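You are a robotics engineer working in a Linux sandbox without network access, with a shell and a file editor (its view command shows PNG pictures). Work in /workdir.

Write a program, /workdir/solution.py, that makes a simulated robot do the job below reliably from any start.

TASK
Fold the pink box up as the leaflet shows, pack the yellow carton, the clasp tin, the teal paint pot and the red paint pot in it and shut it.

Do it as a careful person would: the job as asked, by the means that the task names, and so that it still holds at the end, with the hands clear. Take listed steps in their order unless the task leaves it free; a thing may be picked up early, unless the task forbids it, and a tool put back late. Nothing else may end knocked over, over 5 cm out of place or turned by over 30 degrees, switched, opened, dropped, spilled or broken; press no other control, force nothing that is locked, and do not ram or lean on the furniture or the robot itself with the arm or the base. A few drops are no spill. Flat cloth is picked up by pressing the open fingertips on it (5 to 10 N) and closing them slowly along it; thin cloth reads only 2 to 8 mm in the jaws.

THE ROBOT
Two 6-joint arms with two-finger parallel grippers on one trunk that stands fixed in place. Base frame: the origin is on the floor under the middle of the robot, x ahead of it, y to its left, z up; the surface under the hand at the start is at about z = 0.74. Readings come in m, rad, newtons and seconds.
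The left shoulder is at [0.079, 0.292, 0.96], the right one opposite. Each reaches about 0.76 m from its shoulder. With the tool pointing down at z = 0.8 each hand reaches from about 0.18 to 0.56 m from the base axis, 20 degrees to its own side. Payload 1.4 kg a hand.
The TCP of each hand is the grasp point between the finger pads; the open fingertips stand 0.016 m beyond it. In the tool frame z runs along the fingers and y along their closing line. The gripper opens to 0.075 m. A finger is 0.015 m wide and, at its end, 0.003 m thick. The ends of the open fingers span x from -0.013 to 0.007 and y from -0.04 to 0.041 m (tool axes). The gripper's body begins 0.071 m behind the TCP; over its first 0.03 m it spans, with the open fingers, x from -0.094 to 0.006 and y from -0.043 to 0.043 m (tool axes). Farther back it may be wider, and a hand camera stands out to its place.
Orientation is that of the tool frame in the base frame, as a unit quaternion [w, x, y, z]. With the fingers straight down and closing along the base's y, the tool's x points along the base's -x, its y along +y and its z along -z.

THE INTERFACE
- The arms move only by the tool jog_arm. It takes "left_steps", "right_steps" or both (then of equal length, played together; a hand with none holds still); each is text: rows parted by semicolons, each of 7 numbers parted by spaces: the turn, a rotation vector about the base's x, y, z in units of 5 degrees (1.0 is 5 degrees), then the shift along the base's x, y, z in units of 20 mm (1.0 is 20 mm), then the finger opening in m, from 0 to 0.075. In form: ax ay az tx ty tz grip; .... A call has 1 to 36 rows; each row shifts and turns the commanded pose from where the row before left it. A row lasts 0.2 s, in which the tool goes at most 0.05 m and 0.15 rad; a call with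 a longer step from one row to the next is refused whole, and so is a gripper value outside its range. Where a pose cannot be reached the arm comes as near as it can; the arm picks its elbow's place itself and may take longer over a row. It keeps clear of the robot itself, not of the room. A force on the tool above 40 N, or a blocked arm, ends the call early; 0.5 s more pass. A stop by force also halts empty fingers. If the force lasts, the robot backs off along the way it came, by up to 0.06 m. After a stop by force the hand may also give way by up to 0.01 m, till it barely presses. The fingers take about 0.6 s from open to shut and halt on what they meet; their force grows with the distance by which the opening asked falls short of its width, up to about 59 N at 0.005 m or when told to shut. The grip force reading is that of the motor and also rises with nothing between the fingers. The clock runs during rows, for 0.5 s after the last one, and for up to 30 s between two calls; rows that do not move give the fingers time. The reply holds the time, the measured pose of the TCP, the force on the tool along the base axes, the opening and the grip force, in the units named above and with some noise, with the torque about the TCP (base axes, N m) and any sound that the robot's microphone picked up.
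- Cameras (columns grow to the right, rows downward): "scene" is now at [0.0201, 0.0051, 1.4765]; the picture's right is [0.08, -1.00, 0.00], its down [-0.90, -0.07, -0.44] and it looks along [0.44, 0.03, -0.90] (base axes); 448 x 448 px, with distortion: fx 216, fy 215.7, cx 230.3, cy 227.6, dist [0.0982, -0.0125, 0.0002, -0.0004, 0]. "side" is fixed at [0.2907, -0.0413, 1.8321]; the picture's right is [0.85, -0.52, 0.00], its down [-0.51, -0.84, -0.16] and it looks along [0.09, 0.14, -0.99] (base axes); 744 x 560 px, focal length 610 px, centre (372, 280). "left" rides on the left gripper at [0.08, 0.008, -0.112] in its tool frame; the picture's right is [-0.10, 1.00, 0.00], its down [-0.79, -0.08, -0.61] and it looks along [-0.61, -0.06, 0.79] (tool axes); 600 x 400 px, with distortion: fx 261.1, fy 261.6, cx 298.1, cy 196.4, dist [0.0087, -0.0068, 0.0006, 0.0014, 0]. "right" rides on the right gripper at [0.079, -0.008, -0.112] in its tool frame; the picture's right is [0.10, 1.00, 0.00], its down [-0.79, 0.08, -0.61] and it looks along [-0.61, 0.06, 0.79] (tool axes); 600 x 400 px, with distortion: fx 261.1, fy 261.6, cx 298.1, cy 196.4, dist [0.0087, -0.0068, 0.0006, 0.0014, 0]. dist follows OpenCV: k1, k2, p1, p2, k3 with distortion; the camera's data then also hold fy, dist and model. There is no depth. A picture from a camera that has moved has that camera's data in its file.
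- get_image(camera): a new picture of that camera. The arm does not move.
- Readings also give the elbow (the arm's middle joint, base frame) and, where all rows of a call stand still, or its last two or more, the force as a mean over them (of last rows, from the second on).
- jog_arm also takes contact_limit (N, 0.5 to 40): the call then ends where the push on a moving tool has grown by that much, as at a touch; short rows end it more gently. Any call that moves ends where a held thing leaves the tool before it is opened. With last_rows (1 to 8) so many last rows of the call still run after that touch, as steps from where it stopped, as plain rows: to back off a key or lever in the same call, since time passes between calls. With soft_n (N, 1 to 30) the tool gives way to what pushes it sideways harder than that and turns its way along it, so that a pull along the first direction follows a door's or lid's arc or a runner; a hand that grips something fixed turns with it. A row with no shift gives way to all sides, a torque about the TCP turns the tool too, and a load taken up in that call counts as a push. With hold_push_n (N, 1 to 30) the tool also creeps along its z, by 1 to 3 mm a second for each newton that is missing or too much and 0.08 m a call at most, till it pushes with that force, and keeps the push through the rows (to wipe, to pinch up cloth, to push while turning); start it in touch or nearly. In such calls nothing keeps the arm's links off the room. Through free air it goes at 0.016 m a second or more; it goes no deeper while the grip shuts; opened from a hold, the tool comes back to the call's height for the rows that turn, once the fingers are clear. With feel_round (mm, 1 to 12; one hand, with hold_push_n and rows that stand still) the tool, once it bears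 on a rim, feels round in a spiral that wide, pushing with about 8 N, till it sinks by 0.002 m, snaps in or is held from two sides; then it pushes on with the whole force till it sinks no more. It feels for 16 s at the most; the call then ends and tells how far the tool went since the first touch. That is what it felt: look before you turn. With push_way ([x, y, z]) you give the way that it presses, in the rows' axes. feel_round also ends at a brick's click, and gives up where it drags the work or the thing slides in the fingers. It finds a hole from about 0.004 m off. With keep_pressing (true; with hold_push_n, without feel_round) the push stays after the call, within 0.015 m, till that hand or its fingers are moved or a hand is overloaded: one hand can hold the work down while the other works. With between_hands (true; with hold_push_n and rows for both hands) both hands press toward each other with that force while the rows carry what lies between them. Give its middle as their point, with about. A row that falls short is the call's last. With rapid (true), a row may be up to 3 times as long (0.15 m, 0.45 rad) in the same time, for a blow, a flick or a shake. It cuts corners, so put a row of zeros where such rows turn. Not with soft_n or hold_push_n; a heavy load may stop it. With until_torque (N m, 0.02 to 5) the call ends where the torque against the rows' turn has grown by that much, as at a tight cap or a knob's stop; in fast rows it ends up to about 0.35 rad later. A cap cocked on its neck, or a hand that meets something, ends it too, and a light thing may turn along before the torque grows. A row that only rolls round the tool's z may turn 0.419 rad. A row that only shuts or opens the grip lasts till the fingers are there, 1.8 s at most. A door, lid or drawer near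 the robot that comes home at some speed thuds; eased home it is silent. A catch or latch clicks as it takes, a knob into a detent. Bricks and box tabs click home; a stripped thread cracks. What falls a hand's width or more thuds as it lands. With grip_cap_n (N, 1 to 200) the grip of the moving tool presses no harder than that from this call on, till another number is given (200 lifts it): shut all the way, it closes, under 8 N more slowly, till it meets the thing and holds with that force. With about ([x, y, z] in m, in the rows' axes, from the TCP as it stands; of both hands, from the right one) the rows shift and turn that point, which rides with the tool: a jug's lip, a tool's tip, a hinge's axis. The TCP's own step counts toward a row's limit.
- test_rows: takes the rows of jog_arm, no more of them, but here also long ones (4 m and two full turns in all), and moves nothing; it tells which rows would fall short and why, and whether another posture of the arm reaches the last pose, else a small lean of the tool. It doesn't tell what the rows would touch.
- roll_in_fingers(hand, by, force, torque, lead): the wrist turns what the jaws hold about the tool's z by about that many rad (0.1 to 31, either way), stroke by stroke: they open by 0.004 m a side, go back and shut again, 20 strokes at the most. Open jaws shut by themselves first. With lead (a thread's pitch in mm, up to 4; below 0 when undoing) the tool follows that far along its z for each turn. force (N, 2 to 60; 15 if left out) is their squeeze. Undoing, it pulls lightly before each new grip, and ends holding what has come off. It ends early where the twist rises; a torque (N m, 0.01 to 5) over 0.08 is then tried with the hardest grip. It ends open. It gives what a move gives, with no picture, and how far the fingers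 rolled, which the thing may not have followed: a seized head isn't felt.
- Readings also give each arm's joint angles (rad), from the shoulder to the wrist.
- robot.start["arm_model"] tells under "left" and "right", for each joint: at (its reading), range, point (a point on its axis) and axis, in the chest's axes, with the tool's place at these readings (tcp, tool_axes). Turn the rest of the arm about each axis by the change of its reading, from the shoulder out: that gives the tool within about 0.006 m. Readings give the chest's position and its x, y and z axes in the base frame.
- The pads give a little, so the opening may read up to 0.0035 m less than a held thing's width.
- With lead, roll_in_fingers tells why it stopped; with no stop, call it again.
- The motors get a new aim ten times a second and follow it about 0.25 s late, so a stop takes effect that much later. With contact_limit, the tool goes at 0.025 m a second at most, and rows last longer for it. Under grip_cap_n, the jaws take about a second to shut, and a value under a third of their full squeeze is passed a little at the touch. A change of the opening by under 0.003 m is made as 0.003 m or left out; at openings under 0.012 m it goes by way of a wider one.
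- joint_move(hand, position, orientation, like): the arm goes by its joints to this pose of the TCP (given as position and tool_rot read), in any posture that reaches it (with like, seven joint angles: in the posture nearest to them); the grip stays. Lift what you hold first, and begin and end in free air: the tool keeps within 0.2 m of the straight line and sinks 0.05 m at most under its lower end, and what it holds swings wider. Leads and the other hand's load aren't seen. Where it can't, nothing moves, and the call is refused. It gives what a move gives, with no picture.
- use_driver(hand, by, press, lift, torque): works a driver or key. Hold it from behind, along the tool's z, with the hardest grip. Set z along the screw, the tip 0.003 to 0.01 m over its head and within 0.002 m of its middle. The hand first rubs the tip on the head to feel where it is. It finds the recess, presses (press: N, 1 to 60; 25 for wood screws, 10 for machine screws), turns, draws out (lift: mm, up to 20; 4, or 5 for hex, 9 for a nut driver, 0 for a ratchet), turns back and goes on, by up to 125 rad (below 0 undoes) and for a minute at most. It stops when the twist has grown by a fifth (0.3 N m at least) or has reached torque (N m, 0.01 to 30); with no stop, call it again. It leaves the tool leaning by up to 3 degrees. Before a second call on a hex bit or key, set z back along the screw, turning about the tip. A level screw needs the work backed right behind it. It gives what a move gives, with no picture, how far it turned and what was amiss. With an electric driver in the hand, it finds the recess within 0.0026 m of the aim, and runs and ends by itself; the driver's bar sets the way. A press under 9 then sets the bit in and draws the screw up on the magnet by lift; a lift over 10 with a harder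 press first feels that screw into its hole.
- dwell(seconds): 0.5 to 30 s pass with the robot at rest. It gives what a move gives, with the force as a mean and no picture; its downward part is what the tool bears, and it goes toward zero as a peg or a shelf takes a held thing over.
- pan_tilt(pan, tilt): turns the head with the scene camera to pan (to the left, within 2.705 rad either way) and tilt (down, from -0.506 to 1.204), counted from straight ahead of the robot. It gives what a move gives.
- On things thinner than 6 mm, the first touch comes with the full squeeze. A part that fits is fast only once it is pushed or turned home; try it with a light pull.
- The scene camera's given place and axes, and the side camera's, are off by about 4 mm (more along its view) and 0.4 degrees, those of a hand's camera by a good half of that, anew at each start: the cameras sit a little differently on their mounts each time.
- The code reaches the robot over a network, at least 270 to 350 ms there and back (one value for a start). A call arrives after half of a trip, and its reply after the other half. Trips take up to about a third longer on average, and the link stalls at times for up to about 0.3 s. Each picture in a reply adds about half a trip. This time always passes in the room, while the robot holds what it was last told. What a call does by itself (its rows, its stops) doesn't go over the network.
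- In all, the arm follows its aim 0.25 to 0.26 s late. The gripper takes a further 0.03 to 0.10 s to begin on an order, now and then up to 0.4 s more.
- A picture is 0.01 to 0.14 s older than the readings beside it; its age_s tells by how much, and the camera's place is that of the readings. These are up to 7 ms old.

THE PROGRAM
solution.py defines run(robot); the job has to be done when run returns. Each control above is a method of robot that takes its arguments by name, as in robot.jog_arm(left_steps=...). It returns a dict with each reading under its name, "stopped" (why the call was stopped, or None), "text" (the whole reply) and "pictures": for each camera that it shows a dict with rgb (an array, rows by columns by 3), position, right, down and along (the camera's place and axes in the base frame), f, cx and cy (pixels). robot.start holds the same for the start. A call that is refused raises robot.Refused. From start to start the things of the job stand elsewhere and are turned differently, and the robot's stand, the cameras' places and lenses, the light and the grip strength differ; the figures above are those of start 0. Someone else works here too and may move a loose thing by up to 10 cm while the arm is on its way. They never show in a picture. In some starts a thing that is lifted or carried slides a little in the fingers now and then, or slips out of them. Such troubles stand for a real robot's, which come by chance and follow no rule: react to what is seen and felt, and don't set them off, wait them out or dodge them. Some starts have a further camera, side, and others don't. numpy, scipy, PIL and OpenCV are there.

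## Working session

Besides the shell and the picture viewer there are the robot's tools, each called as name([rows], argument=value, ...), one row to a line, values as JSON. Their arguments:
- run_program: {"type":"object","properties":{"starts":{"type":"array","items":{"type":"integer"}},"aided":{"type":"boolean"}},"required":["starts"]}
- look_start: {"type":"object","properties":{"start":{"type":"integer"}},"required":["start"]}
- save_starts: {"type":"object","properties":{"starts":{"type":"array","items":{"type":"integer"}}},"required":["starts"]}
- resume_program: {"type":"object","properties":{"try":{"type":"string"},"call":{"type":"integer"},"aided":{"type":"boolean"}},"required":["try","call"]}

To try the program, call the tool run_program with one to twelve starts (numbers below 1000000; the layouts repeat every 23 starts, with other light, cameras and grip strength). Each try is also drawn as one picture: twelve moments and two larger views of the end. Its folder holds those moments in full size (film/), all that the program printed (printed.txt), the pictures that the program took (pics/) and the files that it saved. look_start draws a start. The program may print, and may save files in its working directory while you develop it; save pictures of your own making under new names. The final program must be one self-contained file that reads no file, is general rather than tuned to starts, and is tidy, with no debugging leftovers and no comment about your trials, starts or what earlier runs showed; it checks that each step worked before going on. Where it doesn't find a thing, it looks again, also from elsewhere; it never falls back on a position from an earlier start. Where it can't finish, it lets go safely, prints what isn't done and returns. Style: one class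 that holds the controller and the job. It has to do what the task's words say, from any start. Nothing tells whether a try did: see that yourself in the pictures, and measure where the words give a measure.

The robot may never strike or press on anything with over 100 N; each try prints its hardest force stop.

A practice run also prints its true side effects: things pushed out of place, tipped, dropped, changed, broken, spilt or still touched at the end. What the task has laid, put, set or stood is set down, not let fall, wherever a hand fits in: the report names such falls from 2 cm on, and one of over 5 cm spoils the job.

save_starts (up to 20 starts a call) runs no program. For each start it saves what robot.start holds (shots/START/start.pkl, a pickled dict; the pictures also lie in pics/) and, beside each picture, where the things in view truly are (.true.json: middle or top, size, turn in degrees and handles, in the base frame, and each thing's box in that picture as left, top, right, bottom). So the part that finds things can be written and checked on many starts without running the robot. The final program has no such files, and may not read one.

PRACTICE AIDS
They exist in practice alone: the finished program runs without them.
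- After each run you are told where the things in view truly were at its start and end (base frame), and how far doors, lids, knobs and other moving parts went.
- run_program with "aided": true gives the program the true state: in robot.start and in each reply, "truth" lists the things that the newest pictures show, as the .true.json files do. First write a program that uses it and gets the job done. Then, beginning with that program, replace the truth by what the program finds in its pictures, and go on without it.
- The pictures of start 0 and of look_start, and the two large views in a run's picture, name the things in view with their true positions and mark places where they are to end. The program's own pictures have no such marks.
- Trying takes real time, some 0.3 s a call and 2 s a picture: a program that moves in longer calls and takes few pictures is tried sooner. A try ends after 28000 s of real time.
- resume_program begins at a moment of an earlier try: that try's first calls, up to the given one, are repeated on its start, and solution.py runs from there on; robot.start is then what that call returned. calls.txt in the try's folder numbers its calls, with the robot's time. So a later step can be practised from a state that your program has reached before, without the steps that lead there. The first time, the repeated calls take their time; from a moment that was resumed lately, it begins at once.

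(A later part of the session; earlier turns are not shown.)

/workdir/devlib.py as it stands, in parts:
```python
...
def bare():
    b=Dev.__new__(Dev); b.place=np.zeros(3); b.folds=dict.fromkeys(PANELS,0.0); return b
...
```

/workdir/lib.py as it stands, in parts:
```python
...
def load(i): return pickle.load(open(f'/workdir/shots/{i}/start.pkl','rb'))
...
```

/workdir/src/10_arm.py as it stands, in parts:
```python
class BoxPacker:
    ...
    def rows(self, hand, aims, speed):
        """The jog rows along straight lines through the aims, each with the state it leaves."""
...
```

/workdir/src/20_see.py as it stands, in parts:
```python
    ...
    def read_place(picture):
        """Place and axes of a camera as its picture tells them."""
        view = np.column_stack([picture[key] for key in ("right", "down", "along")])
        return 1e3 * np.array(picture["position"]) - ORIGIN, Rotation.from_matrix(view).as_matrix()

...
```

```bash
cd /workdir; python - <<'E'
import json,glob,collections,numpy as np
N=collections.defaultdict(list)
for s in range(23):
    T={}
    for f in glob.glob(f'shots/{s}/pics/*.true.json'):
        for t in json.load(open(f))['things']: T[t['name']+str(t.get('size'))]=t
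    for t in T.values():
        if t['name'].startswith('pink box ') : continue
        N[t['name']].append((s,*[round(1e3*x) for x in t['centre'][:2]],t.get('size')))
for k,v in N.items():
    print(k,len(v),v[0][3]); print('   ',' '.join('%d:(%d,%d)'%x[:3] for x in v))
E
ls shots/3/pics; python - <<'E'
from PIL import Image
import numpy as np
ims=[np.array(Image.open(f'/workdir/shots/{s}/pics/000_scene.png').convert('RGB'))[40:330] for s in (3,4,7,9,12,13,16,18,21)]
Image.fromarray(np.vstack([np.hstack(ims[i:i+3]) for i in (0,3,6)])).save('/workdir/v/m.png')
E
```

```text
pink box 23 [0.173, 0.143, 0.003]
    0:(428,17) 1:(461,35) 2:(422,-108) 3:(363,109) 4:(548,127) 5:(464,82) 6:(420,-22) 7:(454,56) 8:(367,-72) 9:(443,-21) 10:(364,107) 11:(401,-45) 12:(491,-89) 13:(470,37) 14:(336,-3) 15:(356,110) 16:(513,8) 17:(431,-88) 18:(414,-18) 19:(346,19) 20:(438,-89) 21:(360,-100) 22:(387,-64)
yellow carton 23 [0.085, 0.048, 0.026]
    0:(317,-244) 1:(366,-161) 2:(358,-302) 3:(327,-183) 4:(392,-309) 5:(500,-147) 6:(284,-298) 7:(575,-137) 8:(317,-326) 9:(352,-284) 10:(516,-107) 11:(390,-256) 12:(289,-225) 13:(498,-249) 14:(476,-227) 15:(363,-108) 16:(270,-183) 17:(358,-269) 18:(413,-213) 19:(330,-341) 20:(438,-274) 21:(644,-253) 22:(344,-337)
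clasp tin 23 [0.05, 0.05, 0.022]
    0:(495,-202) 1:(680,-177) 2:(526,-367) 3:(424,-80) 4:(321,-142) 5:(609,-164) 6:(523,-281) 7:(394,-148) 8:(401,-284) 9:(562,-253) 10:(355,-149) 11:(626,-236) 12:(264,-104) 13:(342,-253) 14:(259,-213) 15:(483,-98) 16:(379,-196) 17:(630,-296) 18:(691,-198) 19:(259,-200) 20:(557,-315) 21:(316,-311) 22:(594,-331)
teal paint pot 23 [0.034, 0.034, 0.032]
    0:(390,206) 1:(405,264) 2:(354,64) 3:(538,335) 4:(286,299) 5:(469,329) 6:(553,125) 7:(393,245) 8:(264,167) 9:(478,301) 10:(207,249) 11:(258,203) 12:(383,337) 13:(502,291) 14:(408,180) 15:(345,351) 16:(504,249) 17:(507,136) 18:(573,161) 19:(304,242) 20:(574,114) 21:(260,159) 22:(314,225)
red paint pot 23 [0.034, 0.034, 0.032]
    0:(271,267) 1:(564,198) 2:(516,96) 3:(379,368) 4:(439,-88) 5:(483,265) 6:(290,164) 7:(547,218) 8:(439,219) 9:(339,130) 10:(314,336) 11:(453,166) 12:(405,197) 13:(559,239) 14:(369,237) 15:(409,407) 16:(344,213) 17:(482,205) 18:(390,242) 19:(416,271) 20:(610,53) 21:(509,193) 22:(442,177)
folded t-shirt 6 [0.189, 0.229, 0.021]
    1:(441,-510) 5:(441,-510) 9:(441,-610) 15:(391,-460) 18:(441,-560) 20:(441,-610)
green clay dish 7 [0.052, 0.051, 0.022]
    1:(340,476) 4:(290,426) 5:(340,476) 6:(290,326) 13:(340,426) 17:(340,326) 20:(340,376)
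stepped side panel 4 [0.009, 0.104, 0.219]
    3:(500,482) 6:(500,408) 13:(550,432) 16:(450,432)
pink clay dish 3 [0.052, 0.051, 0.022]
    6:(290,414) 13:(340,514) 17:(340,414)
green cat key ring 3 [0.039, 0.008, 0.058]
    6:(280,537) 13:(330,637) 17:(330,537)
price tag 3 [0.05, 0.003, 0.042]
    6:(375,370) 13:(425,470) 17:(425,370)
blue bear key ring 3 [0.04, 0.008, 0.058]
    6:(340,537) 13:(390,637) 17:(390,537)
card holder 2 [0.07, 0.036, 0.014]
    6:(375,370) 13:(425,470)
000_left.json
000_left.png
000_left.true.json
000_right.json
000_right.png
000_right.true.json
000_scene.json
000_scene.png
000_scene.true.json
000_side.json
000_side.png
000_side.true.json
```

View /workdir/v/m.png

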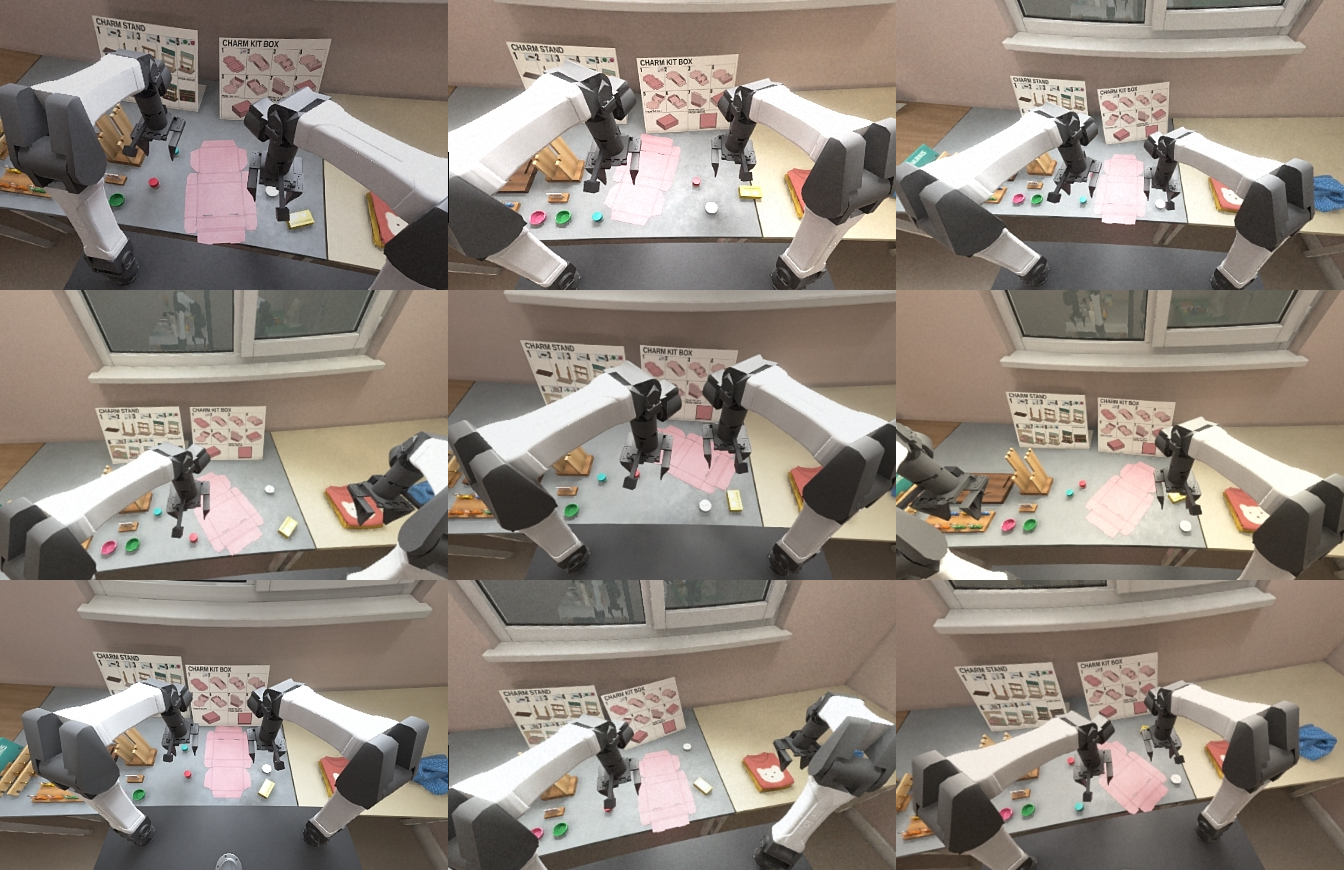

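```bash
cd /workdir; cat > t1.py <<'E'
from devlib import *
import json
b=bare(); rows={k:[] for k in ('yellow carton','clasp tin','teal paint pot','red paint pot','green clay dish','pink clay dish')}
for s in range(23):
    st=pickle.load(open(f'shots/{s}/start.pkl','rb'))
    for c in ('left','right'):
        p=dict(st['pictures'][c]); p['eye'],p['view']=b.read_place(p)
        for t in json.load(open(f'shots/{s}/pics/000_{c}.true.json'))['things']:
            if t['name'] in rows and 'box' in t:
                l,tp,r,bt=t['box']; cx,cy=(l+r)//2,(tp+bt)//2
                im=np.pad(p['rgb'],((60,60),(60,60),(0,0)))[cy+15:cy+105,cx+15:cx+105]
                rows[t['name']].append(im)
print({k:len(v) for k,v in rows.items()})
Image.fromarray(np.vstack([np.hstack((v+[v[0]*0]*14)[:14]) for v in rows.values() if v])).save('v/m.png')
E
python t1.py
```

```text
{'yellow carton': 40, 'clasp tin': 34, 'teal paint pot': 36, 'red paint pot': 39, 'green clay dish': 7, 'pink clay dish': 3}
```

View /workdir/v/m.png

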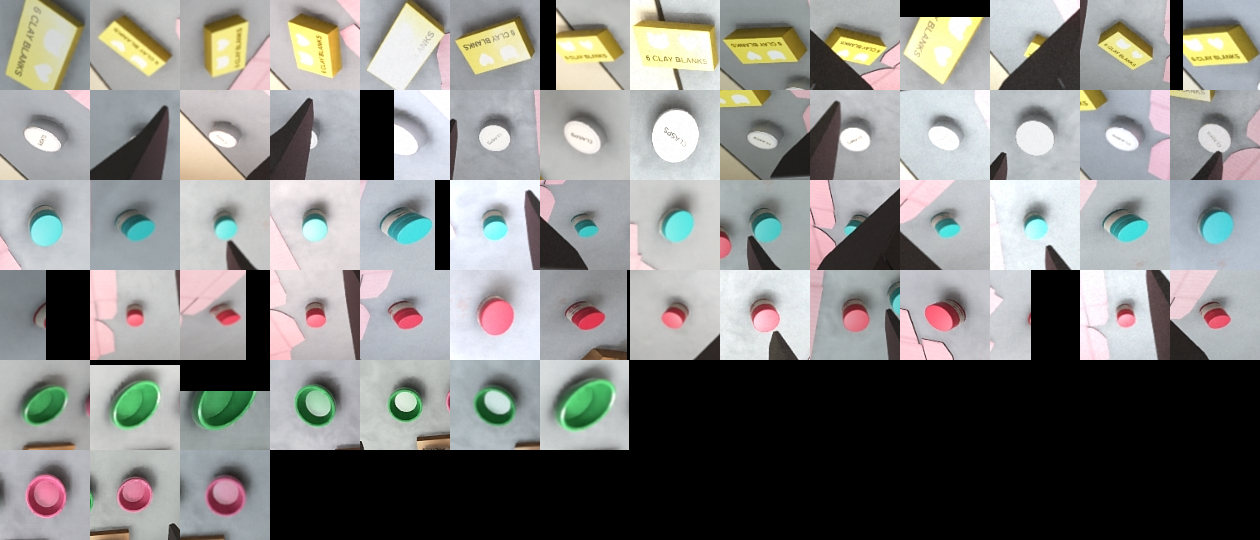

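```bash
cd /workdir && ls && wc -l src/*.py devlib.py && cat src/00_head.py src/10_arm.py
```

```text
__pycache__
dev.py
devlib.py
fit0.py
fitbody.py
lib.py
mont.py
old
pics
runs
shots
solution.py
src
start0
states
stiff.py
t0.py
t1.py
t2.py
t_ears.py
t_front.py
v
   98 src/00_head.py
  206 src/10_arm.py
  275 src/20_see.py
  353 src/30_fold.py
   97 devlib.py
 1029 total
"""Folds the pink mailer box, packs the four things of the kit into it and shuts it.

Lengths are in mm, angles of the card in degrees, joint angles in rad. The world frame is the
robot's base frame lifted to the table top. The box has a frame of its own in the middle of its
floor: u runs across it, v towards the lid.
"""
import itertools
from collections import namedtuple
from functools import partial

import cv2
import numpy as np
from scipy.optimize import least_squares
from scipy.spatial.transform import Rotation

EX, EY, EZ = np.eye(3)
ORIGIN = 740.0 * EZ
SIDE = {"left": 1, "right": -1}
OTHER = {"left": "right", "right": "left"}

# The arms.
JOINT_RANGE = np.array([[-2.58, 2.58], [-1.536, 2.059], [0.035, 3.054],
                        [-1.536, 1.536], [0.035, 3.107], [-2.059, 2.059]])
JOINT_STIFFNESS = 1e3 * np.array([320, 350, 350, 17, 16.5, 10])
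JOINT_FRICTION = 1e-3 * np.array([0.7, 1.5, 1.5, 4.5, 4.5, 5.0])
UPPER_ARM, FOREARM, WRIST, ELBOW_KINK = 264.0, 252.24, 74.0, 0.24017
WRIST_TO_TCP = np.array([44.0, 0.0, 166.3])
FINGER_END = 16.0
# Spread of an arm's errors: joint zeros, place of the shoulder, place and turn of its camera.
ARM_SPREAD = np.array([.015, .015, .015, .07, .04, .04, 25, 10, 10, 2, 2, 2, .005, .005, .005])

# The blank: each panel with its parent, a point of its crease, the way out from it, its corners.
CARD = 2.5
Panel = namedtuple("Panel", "parent crease out corners")
Aim = namedtuple("Aim", "tcp axes grip force")


def across(near_width, near, far_width, far):
    """Corners of a panel that lies across the middle line of the blank."""
    return [(-near_width, near), (near_width, near), (far_width, far), (-far_width, far)]


PANELS = {
    "floor": Panel(None, (0, 0), (0, 1), across(86.5, -71.5, 86.5, 71.5)),
    "front wall": Panel("floor", (0, -71.5), (0, -1), across(87.5, -71.5, 87.5, -116.6)),
    "wall top": Panel("front wall", (0, -116.6), (0, -1), across(84, -116.6, 84, -123.4)),
    "inner wall": Panel("wall top", (0, -123.4), (0, -1), across(84, -123.4, 81.5, -167)),
    "back wall": Panel("floor", (0, 71.5), (0, 1), across(87.5, 71.5, 87.5, 116.6)),
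    "lid": Panel("back wall", (0, 116.6), (0, 1), across(82, 116.6, 82, 250)),
    "flap": Panel("lid", (0, 250), (0, 1), across(77, 250, 66, 288)),
}
for _name, _parent, _crease, _out, _corners in [
        ("side", "floor", (86.5, 0), (1, 0), [(86.5, -68.2), (132, -68.2), (132, 68.2), (86.5, 68.2)]),
        ("front ear", "{} side", (110, -68.2), (0, -1),
         [(89.5, -68.2), (130, -68.2), (130, -106), (120, -127), (89.5, -127)]),
        ("back ear", "{} side", (110, 68.2), (0, 1),
         [(89.5, 68.2), (130, 68.2), (130, 101), (120, 121.5), (89.5, 121.5)]),
        ("wing", "lid", (82, 183), (1, 0),
         [(82, 123.5), (94, 127.5), (104, 138), (119.5, 165), (119.5, 229), (82, 244.4)]),
        ("tab", "inner wall", (48, -167), (0, -1), [(31, -167), (64.5, -167), (64, -170), (31.5, -170)])]:
    for _hand, _side in SIDE.items():
        _flip = np.array([-_side, 1])
        PANELS[f"{_hand} {_name}"] = Panel(_parent.format(_hand), _crease * _flip, _out * _flip, _corners * _flip)


class Stuck(Exception):
    """The job cannot go on."""


def turn(vector):
    """Rotation matrix of a rotation vector."""
    return cv2.Rodrigues(np.asarray(vector, float))[0]


def turn_of(matrix):
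    """Rotation vector of a rotation matrix."""
    return Rotation.from_matrix(matrix).as_rotvec()


def about(axis, degrees):
    return turn(np.asarray(axis) * np.radians(degrees))


def unit(vectors):
    return vectors / np.maximum(np.linalg.norm(vectors, axis=-1, keepdims=True), 1e-9)


def flat(point, z=0.0):
    """The point over or under the given one at height z."""
    return np.array([point[0], point[1], z], float)


def polar(degrees):
    return np.array([np.cos(np.radians(degrees)), np.sin(np.radians(degrees))])


def wrap(degrees, period=360):
    return (degrees + period / 2) % period - period / 2


class BoxPacker:
    """Drives both arms, reads the cameras and does the job."""

    def __init__(self, robot):
        self.robot = robot
        self.reading = robot.start
        self.skew = {hand: np.zeros(15) for hand in SIDE}
        self.mount, self.sent, self.aim, self.lead, self.heading = {}, {}, {}, {}, {}
        for hand in SIDE:
            self.sync(hand)
            tcp, axes = self.sent[hand]
            eye, view = self.read_place(robot.start["pictures"][hand])
            self.mount[hand] = axes.T @ (eye - tcp), axes.T @ view
        self.place = np.zeros(3)
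        self.folds = dict.fromkeys(PANELS, 0.0)

    # ------------------------------------------------------------------ kinematics

    @staticmethod
    def forward(hand, q):
        """TCP, tool axes and Jacobian of an ideal arm at these joint angles."""
        side = SIDE[hand]
        radial = flat(polar(np.degrees(-side * q[0])))
        level = np.array([-radial[1], radial[0], 0])
        base = np.array([60.0, 300 * side, 220])
        shoulder = base + 20 * radial
        slopes = q[1], q[1] + q[2] - ELBOW_KINK, q[1] + q[2] + q[3]
        upper, lower, last = (radial * np.sin(a) + EZ * np.cos(a) for a in slopes)
        elbow = shoulder + UPPER_ARM * upper
        cuff = elbow + FOREARM * lower
        wrist = cuff + WRIST * last
        pivot = np.cross(last, level)
        z = last * np.sin(q[4]) - side * level * np.cos(q[4])
        x = -turn(-side * z * q[5]) @ pivot
        axes = np.column_stack([x, np.cross(z, x), z])
        tcp = wrist + axes @ WRIST_TO_TCP
        joints = np.array([-side * EZ, level, level, level, side * pivot, -side * z])
        arms = tcp - np.array([base, shoulder, elbow, cuff, wrist, wrist])
        return tcp, axes, np.hstack([np.cross(joints, arms), joints]).T

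    @staticmethod
    def inverse(hand, tcp, axes):
        """Joint angles of an ideal arm for this pose; the elbow is straight where it is too far."""
        side = SIDE[hand]
        wrist = tcp - axes @ WRIST_TO_TCP - (60, 300 * side, 220)
        radial = unit(flat(wrist))
        level = np.array([-radial[1], radial[0], 0])
        z = axes[:, 2]
        pitch = np.arctan2(z @ radial, -z[2])
        out, up = wrist @ radial - 20 - WRIST * np.sin(pitch), wrist[2] + WRIST * np.cos(pitch)
        bend = np.arccos(np.clip((out ** 2 + up ** 2 - UPPER_ARM ** 2 - FOREARM ** 2)
                                 / (2 * UPPER_ARM * FOREARM), -1, 1))
        lift = np.arctan2(out, up) - np.arctan2(FOREARM * np.sin(bend), UPPER_ARM + FOREARM * np.cos(bend))
        pivot = radial * np.cos(pitch) + EZ * np.sin(pitch)
        roll = np.arctan2(np.cross(pivot, axes[:, 0]) @ z, -pivot @ axes[:, 0])
        return np.array([-side * np.arctan2(radial[1], radial[0]), lift, bend + ELBOW_KINK,
                         np.pi - pitch - lift - bend - ELBOW_KINK,
                         np.pi / 2 + side * np.arcsin(z @ level), side * roll])

    def angles(self, hand):
        """The joint angles as they are read."""
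        tcp = 1e3 * np.array(self.reading[hand + "_position"]) - ORIGIN
        axes = Rotation.from_quat(np.roll(self.reading[hand + "_tool_rot"], -1)).as_matrix()
        return self.inverse(hand, tcp, axes)

    def true_pose(self, hand, q=None, skew=None):
        """Where the tool truly is at these readings (the present ones by default)."""
        skew = self.skew[hand] if skew is None else skew
        tcp, axes, _ = self.forward(hand, (self.angles(hand) if q is None else q) + skew[:6])
        return tcp + skew[6:9], axes

    def joints(self, hand, aim):
        """The readings at which the tool truly is at its aim."""
        return self.inverse(hand, aim.tcp - self.skew[hand][6:9], aim.axes) - self.skew[hand][:6]

    def slack(self, hand, aim):
        """How far the arm is from its joint limits and from full stretch at this aim (rad)."""
        q = self.joints(hand, aim)
        return min(*(q - JOINT_RANGE[:, 0]), *(JOINT_RANGE[:, 1] - q), (q[2] - ELBOW_KINK - 0.25) / 2)

    # ------------------------------------------------------------------ moving

    @staticmethod
    def stance(hand, out, tilt=0.0, pitch=0.0):
        """Tool axes with the jaws closing along `out`.

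        The hand leans towards `out` by `tilt` and towards its camera by `pitch`. The camera is on
        the robot's side or on the hand's own.
        """
        camera = np.cross(EZ, out)
        camera = camera * np.sign(camera @ (-1, 0.7 * SIDE[hand], 0))
        upright = np.column_stack([camera, np.cross(camera, EZ), -EZ])
        return about(np.cross(EZ, out), tilt) @ about(np.cross(EZ, camera), pitch) @ upright

    @staticmethod
    def tip_at(point, axes, grip=0.0, finger=None, force=(0, 0, 0)):
        """The aim that puts a fingertip at a point: the one on the side `finger`, else their middle."""
        shift = 0 if finger is None else np.sign(axes[:, 1] @ finger) * grip / 2
        return Aim(point - axes @ (0, shift, FINGER_END), axes, grip, np.array(force, float))

    def tip(self, hand, finger=None):
        """Where that fingertip is now."""
        tcp, axes = self.true_pose(hand)
        return tcp - self.tip_at(np.zeros(3), axes, self.opening(hand), finger).tcp

    def opening(self, hand):
        return 1e3 * self.reading[hand + "_gripper_width"]

    def sync(self, hand):
        """Takes the measured pose for the commanded one."""
        self.sent[hand] = self.forward(hand, self.angles(hand))[:2]
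        grip = self.aim[hand].grip if hand in self.aim else min(75.0, self.opening(hand))
        self.aim[hand] = Aim(*self.true_pose(hand), grip, np.zeros(3))
        self.lead[hand], self.heading[hand] = np.zeros(6), np.zeros(6)

    def rows(self, hand, aims, speed):
        """The jog rows along straight lines through the aims, each with the state it leaves."""
        rows, start, (tcp, axes), heading = [], self.aim[hand], self.sent[hand], self.heading[hand]
        before = self.joints(hand, start)
        for end in aims:
            swing = turn_of(end.axes @ start.axes.T)
            count = max(1, int(np.ceil(max(np.linalg.norm(end.tcp - start.tcp) / (0.2 * speed),
                                           np.linalg.norm(swing) / 0.14))))
            for part in np.arange(1, count + 1) / count:
                aim = Aim(start.tcp + part * (end.tcp - start.tcp), turn(part * swing) @ start.axes,
                          start.grip + part * (end.grip - start.grip), start.force + part * (end.force - start.force))
                q = self.joints(hand, aim)
                heading, before = np.clip(heading + (q - before) / 0.002, -1, 1), q
                load = np.r_[aim.force, np.cross(FINGER_END * aim.axes[:, 2], aim.force)] @ self.forward(hand, q)[2]
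                q = q + self.lead[hand] + JOINT_FRICTION * heading + load / JOINT_STIFFNESS
                next_tcp, next_axes, _ = self.forward(hand, np.clip(q, *(JOINT_RANGE + (0.02, -0.02)).T))
                step = np.r_[np.degrees(turn_of(next_axes @ axes.T)) / 5, (next_tcp - tcp) / 20]
                split = int(max(np.linalg.norm(step[:3]) / 1.7, np.linalg.norm(step[3:]) / 2.45)) + 1
                text = " ".join(f"{x:.4f}" for x in (*step / split, aim.grip / 1e3))
                tcp, axes = next_tcp, next_axes
                rows += [(text, aim, (tcp, axes), heading)] * split
            start = end
        return rows

    def move(self, paths, speed=200.0, **options):
        """Takes each hand in `paths` through its aims; tells whether they got there unhindered."""
        rows = {hand: self.rows(hand, aims, speed) for hand, aims in paths.items()}
        length = max(map(len, rows.values()))
        for own in rows.values():
            own += [(f"0 0 0 0 0 0 {own[-1][1].grip / 1e3:.4f}", *own[-1][1:])] * (length - len(own))
        for first in range(0, length, 36):
            steps = {hand + "_steps": ";".join(row[0] for row in own[first:first + 36]) for hand, own in rows.items()}
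            self.reading = self.robot.jog_arm(**steps, **options)
            self.clicks += self.reading["text"].count("click")
            for hand, own in rows.items():
                _, self.aim[hand], self.sent[hand], self.heading[hand] = own[first:first + 36][-1]
            if self.reading["stopped"] or "out of reach" in self.reading["text"]:
                for hand in rows:
                    self.sync(hand)
                return False
        return True

    def go(self, hand, *aims, **options):
        return self.move({hand: aims}, **options)

    def shifted(self, hand, shift, **changes):
        """The hand's present aim, shifted and without force."""
        aim = self.aim[hand]
        return aim._replace(**{"tcp": aim.tcp + shift, "force": np.zeros(3), **changes})

    def route(self, hand, goal, over):
        """Aims that lead to the goal by the joints, with the TCP at least `over` high on the way."""
        ends = [aim._replace(tcp=flat(aim.tcp, max(over, aim.tcp[2])), force=np.zeros(3))
                for aim in (self.aim[hand], goal)]
        first, last = (self.joints(hand, aim) for aim in ends)
        count = 1 + int(max(np.linalg.norm(ends[1].tcp - ends[0].tcp) / 35,
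                            np.linalg.norm(turn_of(ends[1].axes @ ends[0].axes.T)) / 0.13))
        aims = ends[:1] if ends[0].tcp[2] > self.aim[hand].tcp[2] + 1 else []
        for part in np.arange(1, count + 1) / count:
            tcp, axes = self.true_pose(hand, first + part * (last - first))
            aims.append(goal._replace(tcp=flat(tcp, max(tcp[2], over)), axes=axes, force=np.zeros(3)))
        return aims + [goal]

    def travel(self, goals, over=110.0):
        """Brings each hand in `goals` to its aim through free air."""
        for hand in goals:
            self.lead[hand] = np.zeros(6)
        if not self.move({hand: self.route(hand, goal, over) for hand, goal in goals.items()}):
            raise Stuck("an arm was stopped on its way")

    def settle(self, *hands, within=0.8):
        """Makes up for what the soft joints fall short of the aim."""
        for _ in range(3):
            off = [hand for hand in hands
                   if np.linalg.norm(self.true_pose(hand)[0] - self.aim[hand].tcp) > within]
            if not off:
                return
            for hand in off:
                short = np.clip(self.joints(hand, self.aim[hand]) - self.angles(hand), -0.03, 0.03)
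                self.lead[hand] += short
                self.heading[hand] = np.where(np.abs(short) > 0.001, np.sign(short), self.heading[hand])
            self.move({hand: [self.aim[hand]] for hand in off})

    def parked(self, hand):
        return Aim(np.array([250.0, 280 * SIDE[hand], 280]), self.stance(hand, EY, pitch=20),
                   self.aim[hand].grip, np.zeros(3))

    def park(self, *hands):
        self.travel({hand: self.parked(hand) for hand in hands}, over=130)
```

```bash
cd /workdir && cat src/20_see.py
```

```text
    # ------------------------------------------------------------------ cameras

    @staticmethod
    def read_place(picture):
        """Place and axes of a camera as its picture tells them."""
        view = np.column_stack([picture[key] for key in ("right", "down", "along")])
        return 1e3 * np.array(picture["position"]) - ORIGIN, Rotation.from_matrix(view).as_matrix()

    def camera_pose(self, hand, q, skew=None):
        """True place and axes of a hand's camera at these readings."""
        skew = self.skew[hand] if skew is None else skew
        tcp, axes = self.true_pose(hand, q, skew)
        eye, view = self.mount[hand]
        return tcp + axes @ (eye + skew[9:12]), axes @ turn(skew[12:]) @ view

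    def shoot(self, camera):
        """A new picture, with the camera's place `eye` and its axes `view` in the world frame."""
        picture = dict(self.robot.get_image(camera=camera)["pictures"][camera])
        eye, view = self.read_place(picture)
        if camera in SIDE:
            axes = view @ self.mount[camera][1].T
            picture["q"] = self.inverse(camera, eye - axes @ self.mount[camera][0], axes)
            eye, view = self.camera_pose(camera, picture["q"])
        picture.update(eye=eye, view=view, smooth=cv2.GaussianBlur(picture["rgb"].astype(np.float32), (0, 0), 0.7))
        return picture

    @staticmethod
    def project(picture, points):
        """Pixels of world points; those behind the camera or far to its side land outside the picture."""
        seen = (points - picture["eye"]) @ picture["view"]
        x, y = np.moveaxis(seen[..., :2] / np.maximum(seen[..., 2:], 1.0), -1, 0)
        k1, k2, p1, p2, _ = picture.get("dist", np.zeros(5))
        square = np.minimum(x * x + y * y, 3.0)
        gain = 1 + k1 * square + k2 * square ** 2
        x, y = x * gain + 2 * p1 * x * y + p2 * (square + 2 * x * x), y * gain + 2 * p2 * x * y + p1 * (square + 2 * y * y)
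        pixels = np.stack([picture["f"] * x + picture["cx"], picture.get("fy", picture["f"]) * y + picture["cy"]], -1)
        return np.where(seen[..., 2:] > 20, pixels, -1e4).clip(-1e4, 1e4)

    @staticmethod
    def sample(picture, pixels):
        """Colours at a grid of pixels; black outside the picture."""
        return cv2.remap(picture["smooth"], pixels.astype(np.float32), None, cv2.INTER_LINEAR)

    def plan_view(self, picture, low, high, step, z=0.0):
        """A grid of points between two corners at height z, and the picture's colours at them."""
        x, y = np.meshgrid(np.arange(low[0], high[0], step), np.arange(low[1], high[1], step), indexing="ij")
        points = np.stack([x, y, np.full(x.shape, z)], -1)
        return points, self.sample(picture, self.project(picture, points))

    # ------------------------------------------------------------------ the model of the box

    @staticmethod
    def frames(place, folds):
        """For each panel, the turn and shift that take its points from the flat blank into the world."""
        frames = {None: (about(EZ, place[2]), flat(place, CARD / 2))}
        for name, panel in PANELS.items():
            axes, shift = frames[panel.parent]
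            if folds[name]:
                bend, crease = about((panel.out[1], -panel.out[0], 0), folds[name]), flat(panel.crease)
                axes, shift = axes @ bend, shift + axes @ (crease - bend @ crease)
            frames[name] = axes, shift
        return tuple(np.array([frames[name][k] for name in PANELS]) for k in (0, 1))

    def spot(self, u, v, z=0.0):
        """World point of a point in the box's frame."""
        return flat(self.place) + self.way(u, v, z)

    def way(self, u, v, z=0.0):
        """World direction of a direction in the box's frame."""
        return about(EZ, self.place[2]) @ (u, v, z)

    @staticmethod
    def sides(corners):
        """Start, run and outward normal of each side of a convex polygon."""
        corners = np.array(corners, float)
        runs = np.roll(corners, -1, 0) - corners
        normals = unit(runs[:, ::-1] * (1, -1))
        return corners, runs, normals * np.sign(((corners - corners.mean(0)) * normals).sum(1))[:, None]

    def first_hit(self, frames, eye, rays):
        """For each ray from the eye, the first panel that it meets (-1: none) and how far off that is."""
        hit, depth = np.full(len(rays), -1), np.full(len(rays), np.inf)
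        for index, (panel, axes, shift) in enumerate(zip(PANELS.values(), *frames)):
            start, runs = (eye - shift) @ axes, rays @ axes
            reach = -start[2] / np.where(np.abs(runs[:, 2]) < 1e-6, 1e-6, runs[:, 2])
            corners, _, normals = self.sides(panel.corners)
            inside = ((start + reach[:, None] * runs)[:, :2] @ normals.T <= (corners * normals).sum(1)).all(1)
            nearer = inside & (reach > 0) & (reach < depth)
            hit[nearer], depth[nearer] = index, reach[nearer]
        return hit, depth

    def edges(self, picture, frames):
        """The box's edges that show in a picture.

        Gives points on them as panel and place in it, their pixels, the outward normals in the
        picture, and whether the room lies behind them or more card.
        """
        found = []
        for index, panel in enumerate(PANELS.values()):
            for corner, run, normal in zip(*self.sides(panel.corners)):
                length = np.linalg.norm(run)
                found += [(index, *(corner + run * at / length), 0, *run / length, 0, *normal, 0)
                          for at in np.linspace(3, length - 3, int(length / 5)) if length > 12]
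        found = np.array(found)
        owner, local = found[:, 0].astype(int), found[:, 1:4]
        axes = frames[0][owner]
        points, runs, outs = (np.einsum("nij,nj->ni", axes, found[:, k:k + 3]) for k in (1, 4, 7))
        rays = points + frames[1][owner] - picture["eye"]
        beyond = unit(np.cross(runs, rays))
        facing = (beyond * outs).sum(1)
        beyond *= np.sign(facing)[:, None]
        local[:, 2] = CARD / 2 * np.sign((beyond * axes[:, :, 2]).sum(1))
        depth = np.linalg.norm(rays, axis=1)
        _, front = self.first_hit(frames, picture["eye"], unit(rays - beyond))
        behind, far = self.first_hit(frames, picture["eye"], unit(rays + 3.5 * beyond))
        bent = np.abs((frames[0][behind][:, :, 2] * axes[:, :, 2]).sum(1)) < 0.8
        points = self.carried(frames, owner, local)
        pixels = self.project(picture, points)
        keep = ((front > depth - 6) & (far > depth - 6) & (np.abs(facing) > 0.12)
                & ((behind < 0) | (far > depth + 14) & (behind != owner) & (bent | (points[:, 2] > 9)))
                & (pixels > 6).all(1) & (pixels < np.array(picture["rgb"].shape[1::-1]) - 7).all(1))
        along = unit(self.project(picture, points + runs) - pixels)
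        normals = along[:, ::-1] * (1, -1)
        normals *= np.sign(((self.project(picture, points + beyond) - pixels) * normals).sum(1))[:, None]
        return owner[keep], local[keep], pixels[keep], normals[keep], behind[keep] < 0

    @staticmethod
    def carried(frames, owner, local):
        return np.einsum("nij,nj->ni", frames[0][owner], local) + frames[1][owner]

    def contrast(self, picture, pixels, normals, lone, reach):
        """Offsets across each edge and how much the picture looks like that edge there (1: clearly)."""
        offsets = np.arange(-reach - 2.5, reach + 2.6, 0.5)
        colours = self.sample(picture, pixels[:, None] + normals[:, None] * offsets[:, None]) + 8
        logs = np.log(colours)
        step = logs[:, 3:-7] - logs[:, 7:-3]
        outline = (1.25 * step[..., 0] - step[..., 1]) / 0.08
        shade = np.abs(step.mean(-1)) / 0.05
        light = colours[..., 0] > 0.3 * np.percentile(picture["smooth"][::8, ::8, 0], 90)
        open_view = light[:, :-10] & light[:, 10:]
        return offsets[5:-5], np.where(lone[:, None], outline, shade) * open_view, open_view.mean(1) > 0.5

    def fit(self, picture, camera=(0, 0), place=(0, 0), folds=None, reaches=(12, 8, 5, 3, 3)):
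        """Fits the model to the edges in a picture.

        `camera` and `place` give the spread of their shift and turn, `folds` that of each crease
        that may have moved. Gives the picture with its camera moved, the box's place, its folds,
        the information on the change of all these, and the number of edge points that agree.
        """
        folds = folds or {}
        spread = np.r_[np.repeat(camera, 3), place[0], place[0], place[1], list(folds.values())]
        free = np.flatnonzero(spread)

        def state(x):
            change = np.zeros(len(spread))
            change[free] = x * spread[free]
            bent = {name: self.folds[name] + by for name, by in zip(folds, change[9:])}
            return (dict(picture, eye=picture["eye"] + change[:3], view=turn(change[3:6]) @ picture["view"]),
                    self.place + change[6:9], {**self.folds, **bent})

        x, information, agree = np.zeros(len(free)), np.eye(len(free)), 0
        for reach in reaches:
            moved, *box = state(x)
            owner, local, pixels, normals, lone = self.edges(moved, self.frames(*box))
            if len(owner) < 12:
                break
            offsets, strength, _ = self.contrast(picture, pixels, normals, lone, reach)
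            strength = np.sqrt(strength.clip(0))
            best = (strength * (1 - 0.4 * (offsets / reach) ** 2))[:, 1:-1].argmax(1) + 1
            before, peak, after = (strength[np.arange(len(best)), best + k] for k in (-1, 0, 1))
            off = offsets[best] + (0.25 * (after - before) / np.maximum(2 * peak - before - after, 1e-3)).clip(-.5, .5)
            slopes = np.zeros((len(owner), len(free)))
            for k, nudge in enumerate(0.01 * np.eye(len(free))):
                moved, *box = state(x + nudge)
                shifted = self.project(moved, self.carried(self.frames(*box), owner, local))
                slopes[:, k] = ((shifted - pixels) * normals).sum(1) / 0.01
            step, scale = np.zeros(len(free)), reach / 4
            for _ in range(6):
                weight = (peak > 0.8) * np.where(lone, 0.5, 0.2) / (scale ** 2 + (off - slopes @ step) ** 2)
                information = (slopes.T * weight) @ slopes + np.eye(len(free))
                step = np.linalg.solve(information, (slopes.T * weight) @ off - x)
            x = x + step
            agree = int(((peak > 0.8) & (np.abs(off - slopes @ step) < 1)).sum())
        return *state(x), information / np.outer(spread[free], spread[free]), agree

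    # ------------------------------------------------------------------ finding the blank

    def find_blank(self):
        """Finds the flat blank with the head camera."""
        picture, step = self.shoot("scene"), 5.0
        points, colours = self.plan_view(picture, (-80, -650), (1050, 650), step)
        red, green, blue = np.moveaxis(np.log(colours + 8), -1, 0)
        pink = (1.3 * red - 1.6 * green + 0.6 * blue).astype(np.float32)
        middle = pink[(np.abs(points[..., :2] - (480, 0)) < (180, 330)).all(-1)]
        pink = ((pink - np.percentile(middle, 30)) / np.ptp(np.percentile(middle, (30, 85)))).clip(0, 1)
        best = -np.inf
        for yaw in range(0, 360, 3):
            shape = np.zeros((129, 129), np.float32)
            for panel in PANELS.values():
                corners = np.array(panel.corners) @ about(EZ, yaw)[:2, :2].T / step + 64
                cv2.fillPoly(shape, [np.round(corners[:, ::-1]).astype(np.int32)], 1)
            shape = 2 * shape - cv2.dilate(shape, np.ones((11, 11)))
            score = cv2.matchTemplate(pink.astype(np.float32), shape, cv2.TM_CCORR) / (shape > 0).sum()
            if score.max() > best:
                row, column = np.unravel_index(score.argmax(), score.shape)
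                best, self.place = score.max(), np.array([*points[row + 64, column + 64, :2], wrap(yaw)])
        _, self.place, _, _, agree = self.fit(picture, camera=(3, 0.002), place=(10, 4), reaches=(5, 3, 2))
        return best, agree

    def survey_poses(self, hand, count=8):
        """Poses that differ well from each other and in which the hand's camera sees the blank."""
        side, picture = SIDE[hand], self.robot.start["pictures"][hand]
        owner = np.concatenate([[k] * len(panel.corners) for k, panel in enumerate(PANELS.values())])
        corners = np.array([flat(corner) for panel in PANELS.values() for corner in panel.corners])
        corners = self.carried(self.frames(self.place, self.folds), owner, corners)
        poses = []
        for x, y, z, lean, pitch, roll in itertools.product(
                (310, 390, 470, 550), (-70, 20, 110), (100, 150), (-10, 15, 40), (0, 25), (-40, 0, 90)):
            axes = about(EX, -side * lean) @ about(EY, -pitch) @ about(EZ, -side * roll) @ self.stance(hand, EY)
            aim = Aim(np.array([x, side * y, z], float), axes, 0.0, np.zeros(3))
            q, wrist = self.joints(hand, aim), aim.tcp - axes @ WRIST_TO_TCP
            eye, view = self.camera_pose(hand, q)
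            pixels = self.project(dict(picture, eye=eye, view=view), corners)
            if (self.slack(hand, aim) > 0.2 and min(eye[0], wrist[0] - 40) > 200 and eye[2] > 120
                    and max(abs(eye[1]), abs(wrist[1])) < 240
                    and ((pixels > 0) & (pixels < (600, 280))).all(1).mean() > 0.45):
                poses.append((q, aim))
        chosen = [self.joints(hand, self.aim[hand])]
        picked = []
        for _ in range(min(count, len(poses))):
            picked.append(max(poses, key=lambda pose: min(np.linalg.norm(pose[0] - q) for q in chosen)))
            chosen.append(picked[-1][0])
        order = min(itertools.permutations(range(len(picked))),
                    key=lambda tour: np.abs(np.diff([chosen[k + 1] for k in (-1, *tour, -1)], axis=0)).max(1).sum())
        return [picked[k][1] for k in order]

    def calibrate(self):
        """Learns where each hand and its camera truly are from pictures of the flat blank."""
        sights, first = [], self.place.copy()
        for hand in SIDE:
            for aim in self.survey_poses(hand):
                self.travel({hand: aim}, over=100)
                picture = self.shoot(hand)
                seen, _, _, information, agree = self.fit(picture, camera=(15, 0.06), reaches=(36, 30, 20, 12, 8, 5, 3, 3))
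                if agree > 50:
                    lever = np.eye(6)
                    lever[:3, 3:] = np.cross(np.eye(3), seen["eye"] - self.true_pose(hand)[0]).T
                    doubt = np.linalg.inv(information) + lever @ np.diag([0.8] * 3 + [0.003] * 3) ** 2 @ lever.T
                    sights.append((hand, picture["q"], self.place.copy(), seen["eye"], seen["view"],
                                   np.linalg.inv(np.linalg.cholesky(doubt))))
                    self.adjust(sights, first)
            self.park(hand)
        return sights

    def adjust(self, sights, first):
        """The arms' errors and the blank's place that explain all sights of it best."""
        def misfit(x):
            skews, place = dict(zip(SIDE, x[:30].reshape(2, 15) * ARM_SPREAD)), first + x[30:] * (6, 6, 1)
            errors = [x]
            for hand, q, assumed, eye, view, weight in sights:
                swing = about(EZ, place[2] - assumed[2])
                own_eye, own_view = self.camera_pose(hand, q, skews[hand])
                errors.append(weight @ np.r_[flat(place) + swing @ (eye - flat(assumed)) - own_eye,
                                             turn_of(swing @ view @ own_view.T)])
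            return np.concatenate(errors)

        start = np.r_[self.skew["left"] / ARM_SPREAD, self.skew["right"] / ARM_SPREAD, (self.place - first) / (6, 6, 1)]
        result = least_squares(misfit, start, loss="soft_l1", f_scale=2, max_nfev=12)
        self.place = first + result.x[30:] * (6, 6, 1)
        for hand, skew in zip(SIDE, result.x[:30].reshape(2, 15) * ARM_SPREAD):
            q = self.joints(hand, self.aim[hand])
            self.skew[hand] = skew
            self.aim[hand] = Aim(*self.true_pose(hand, q), *self.aim[hand][2:])
        return result.fun[33:].reshape(-1, 6)
```

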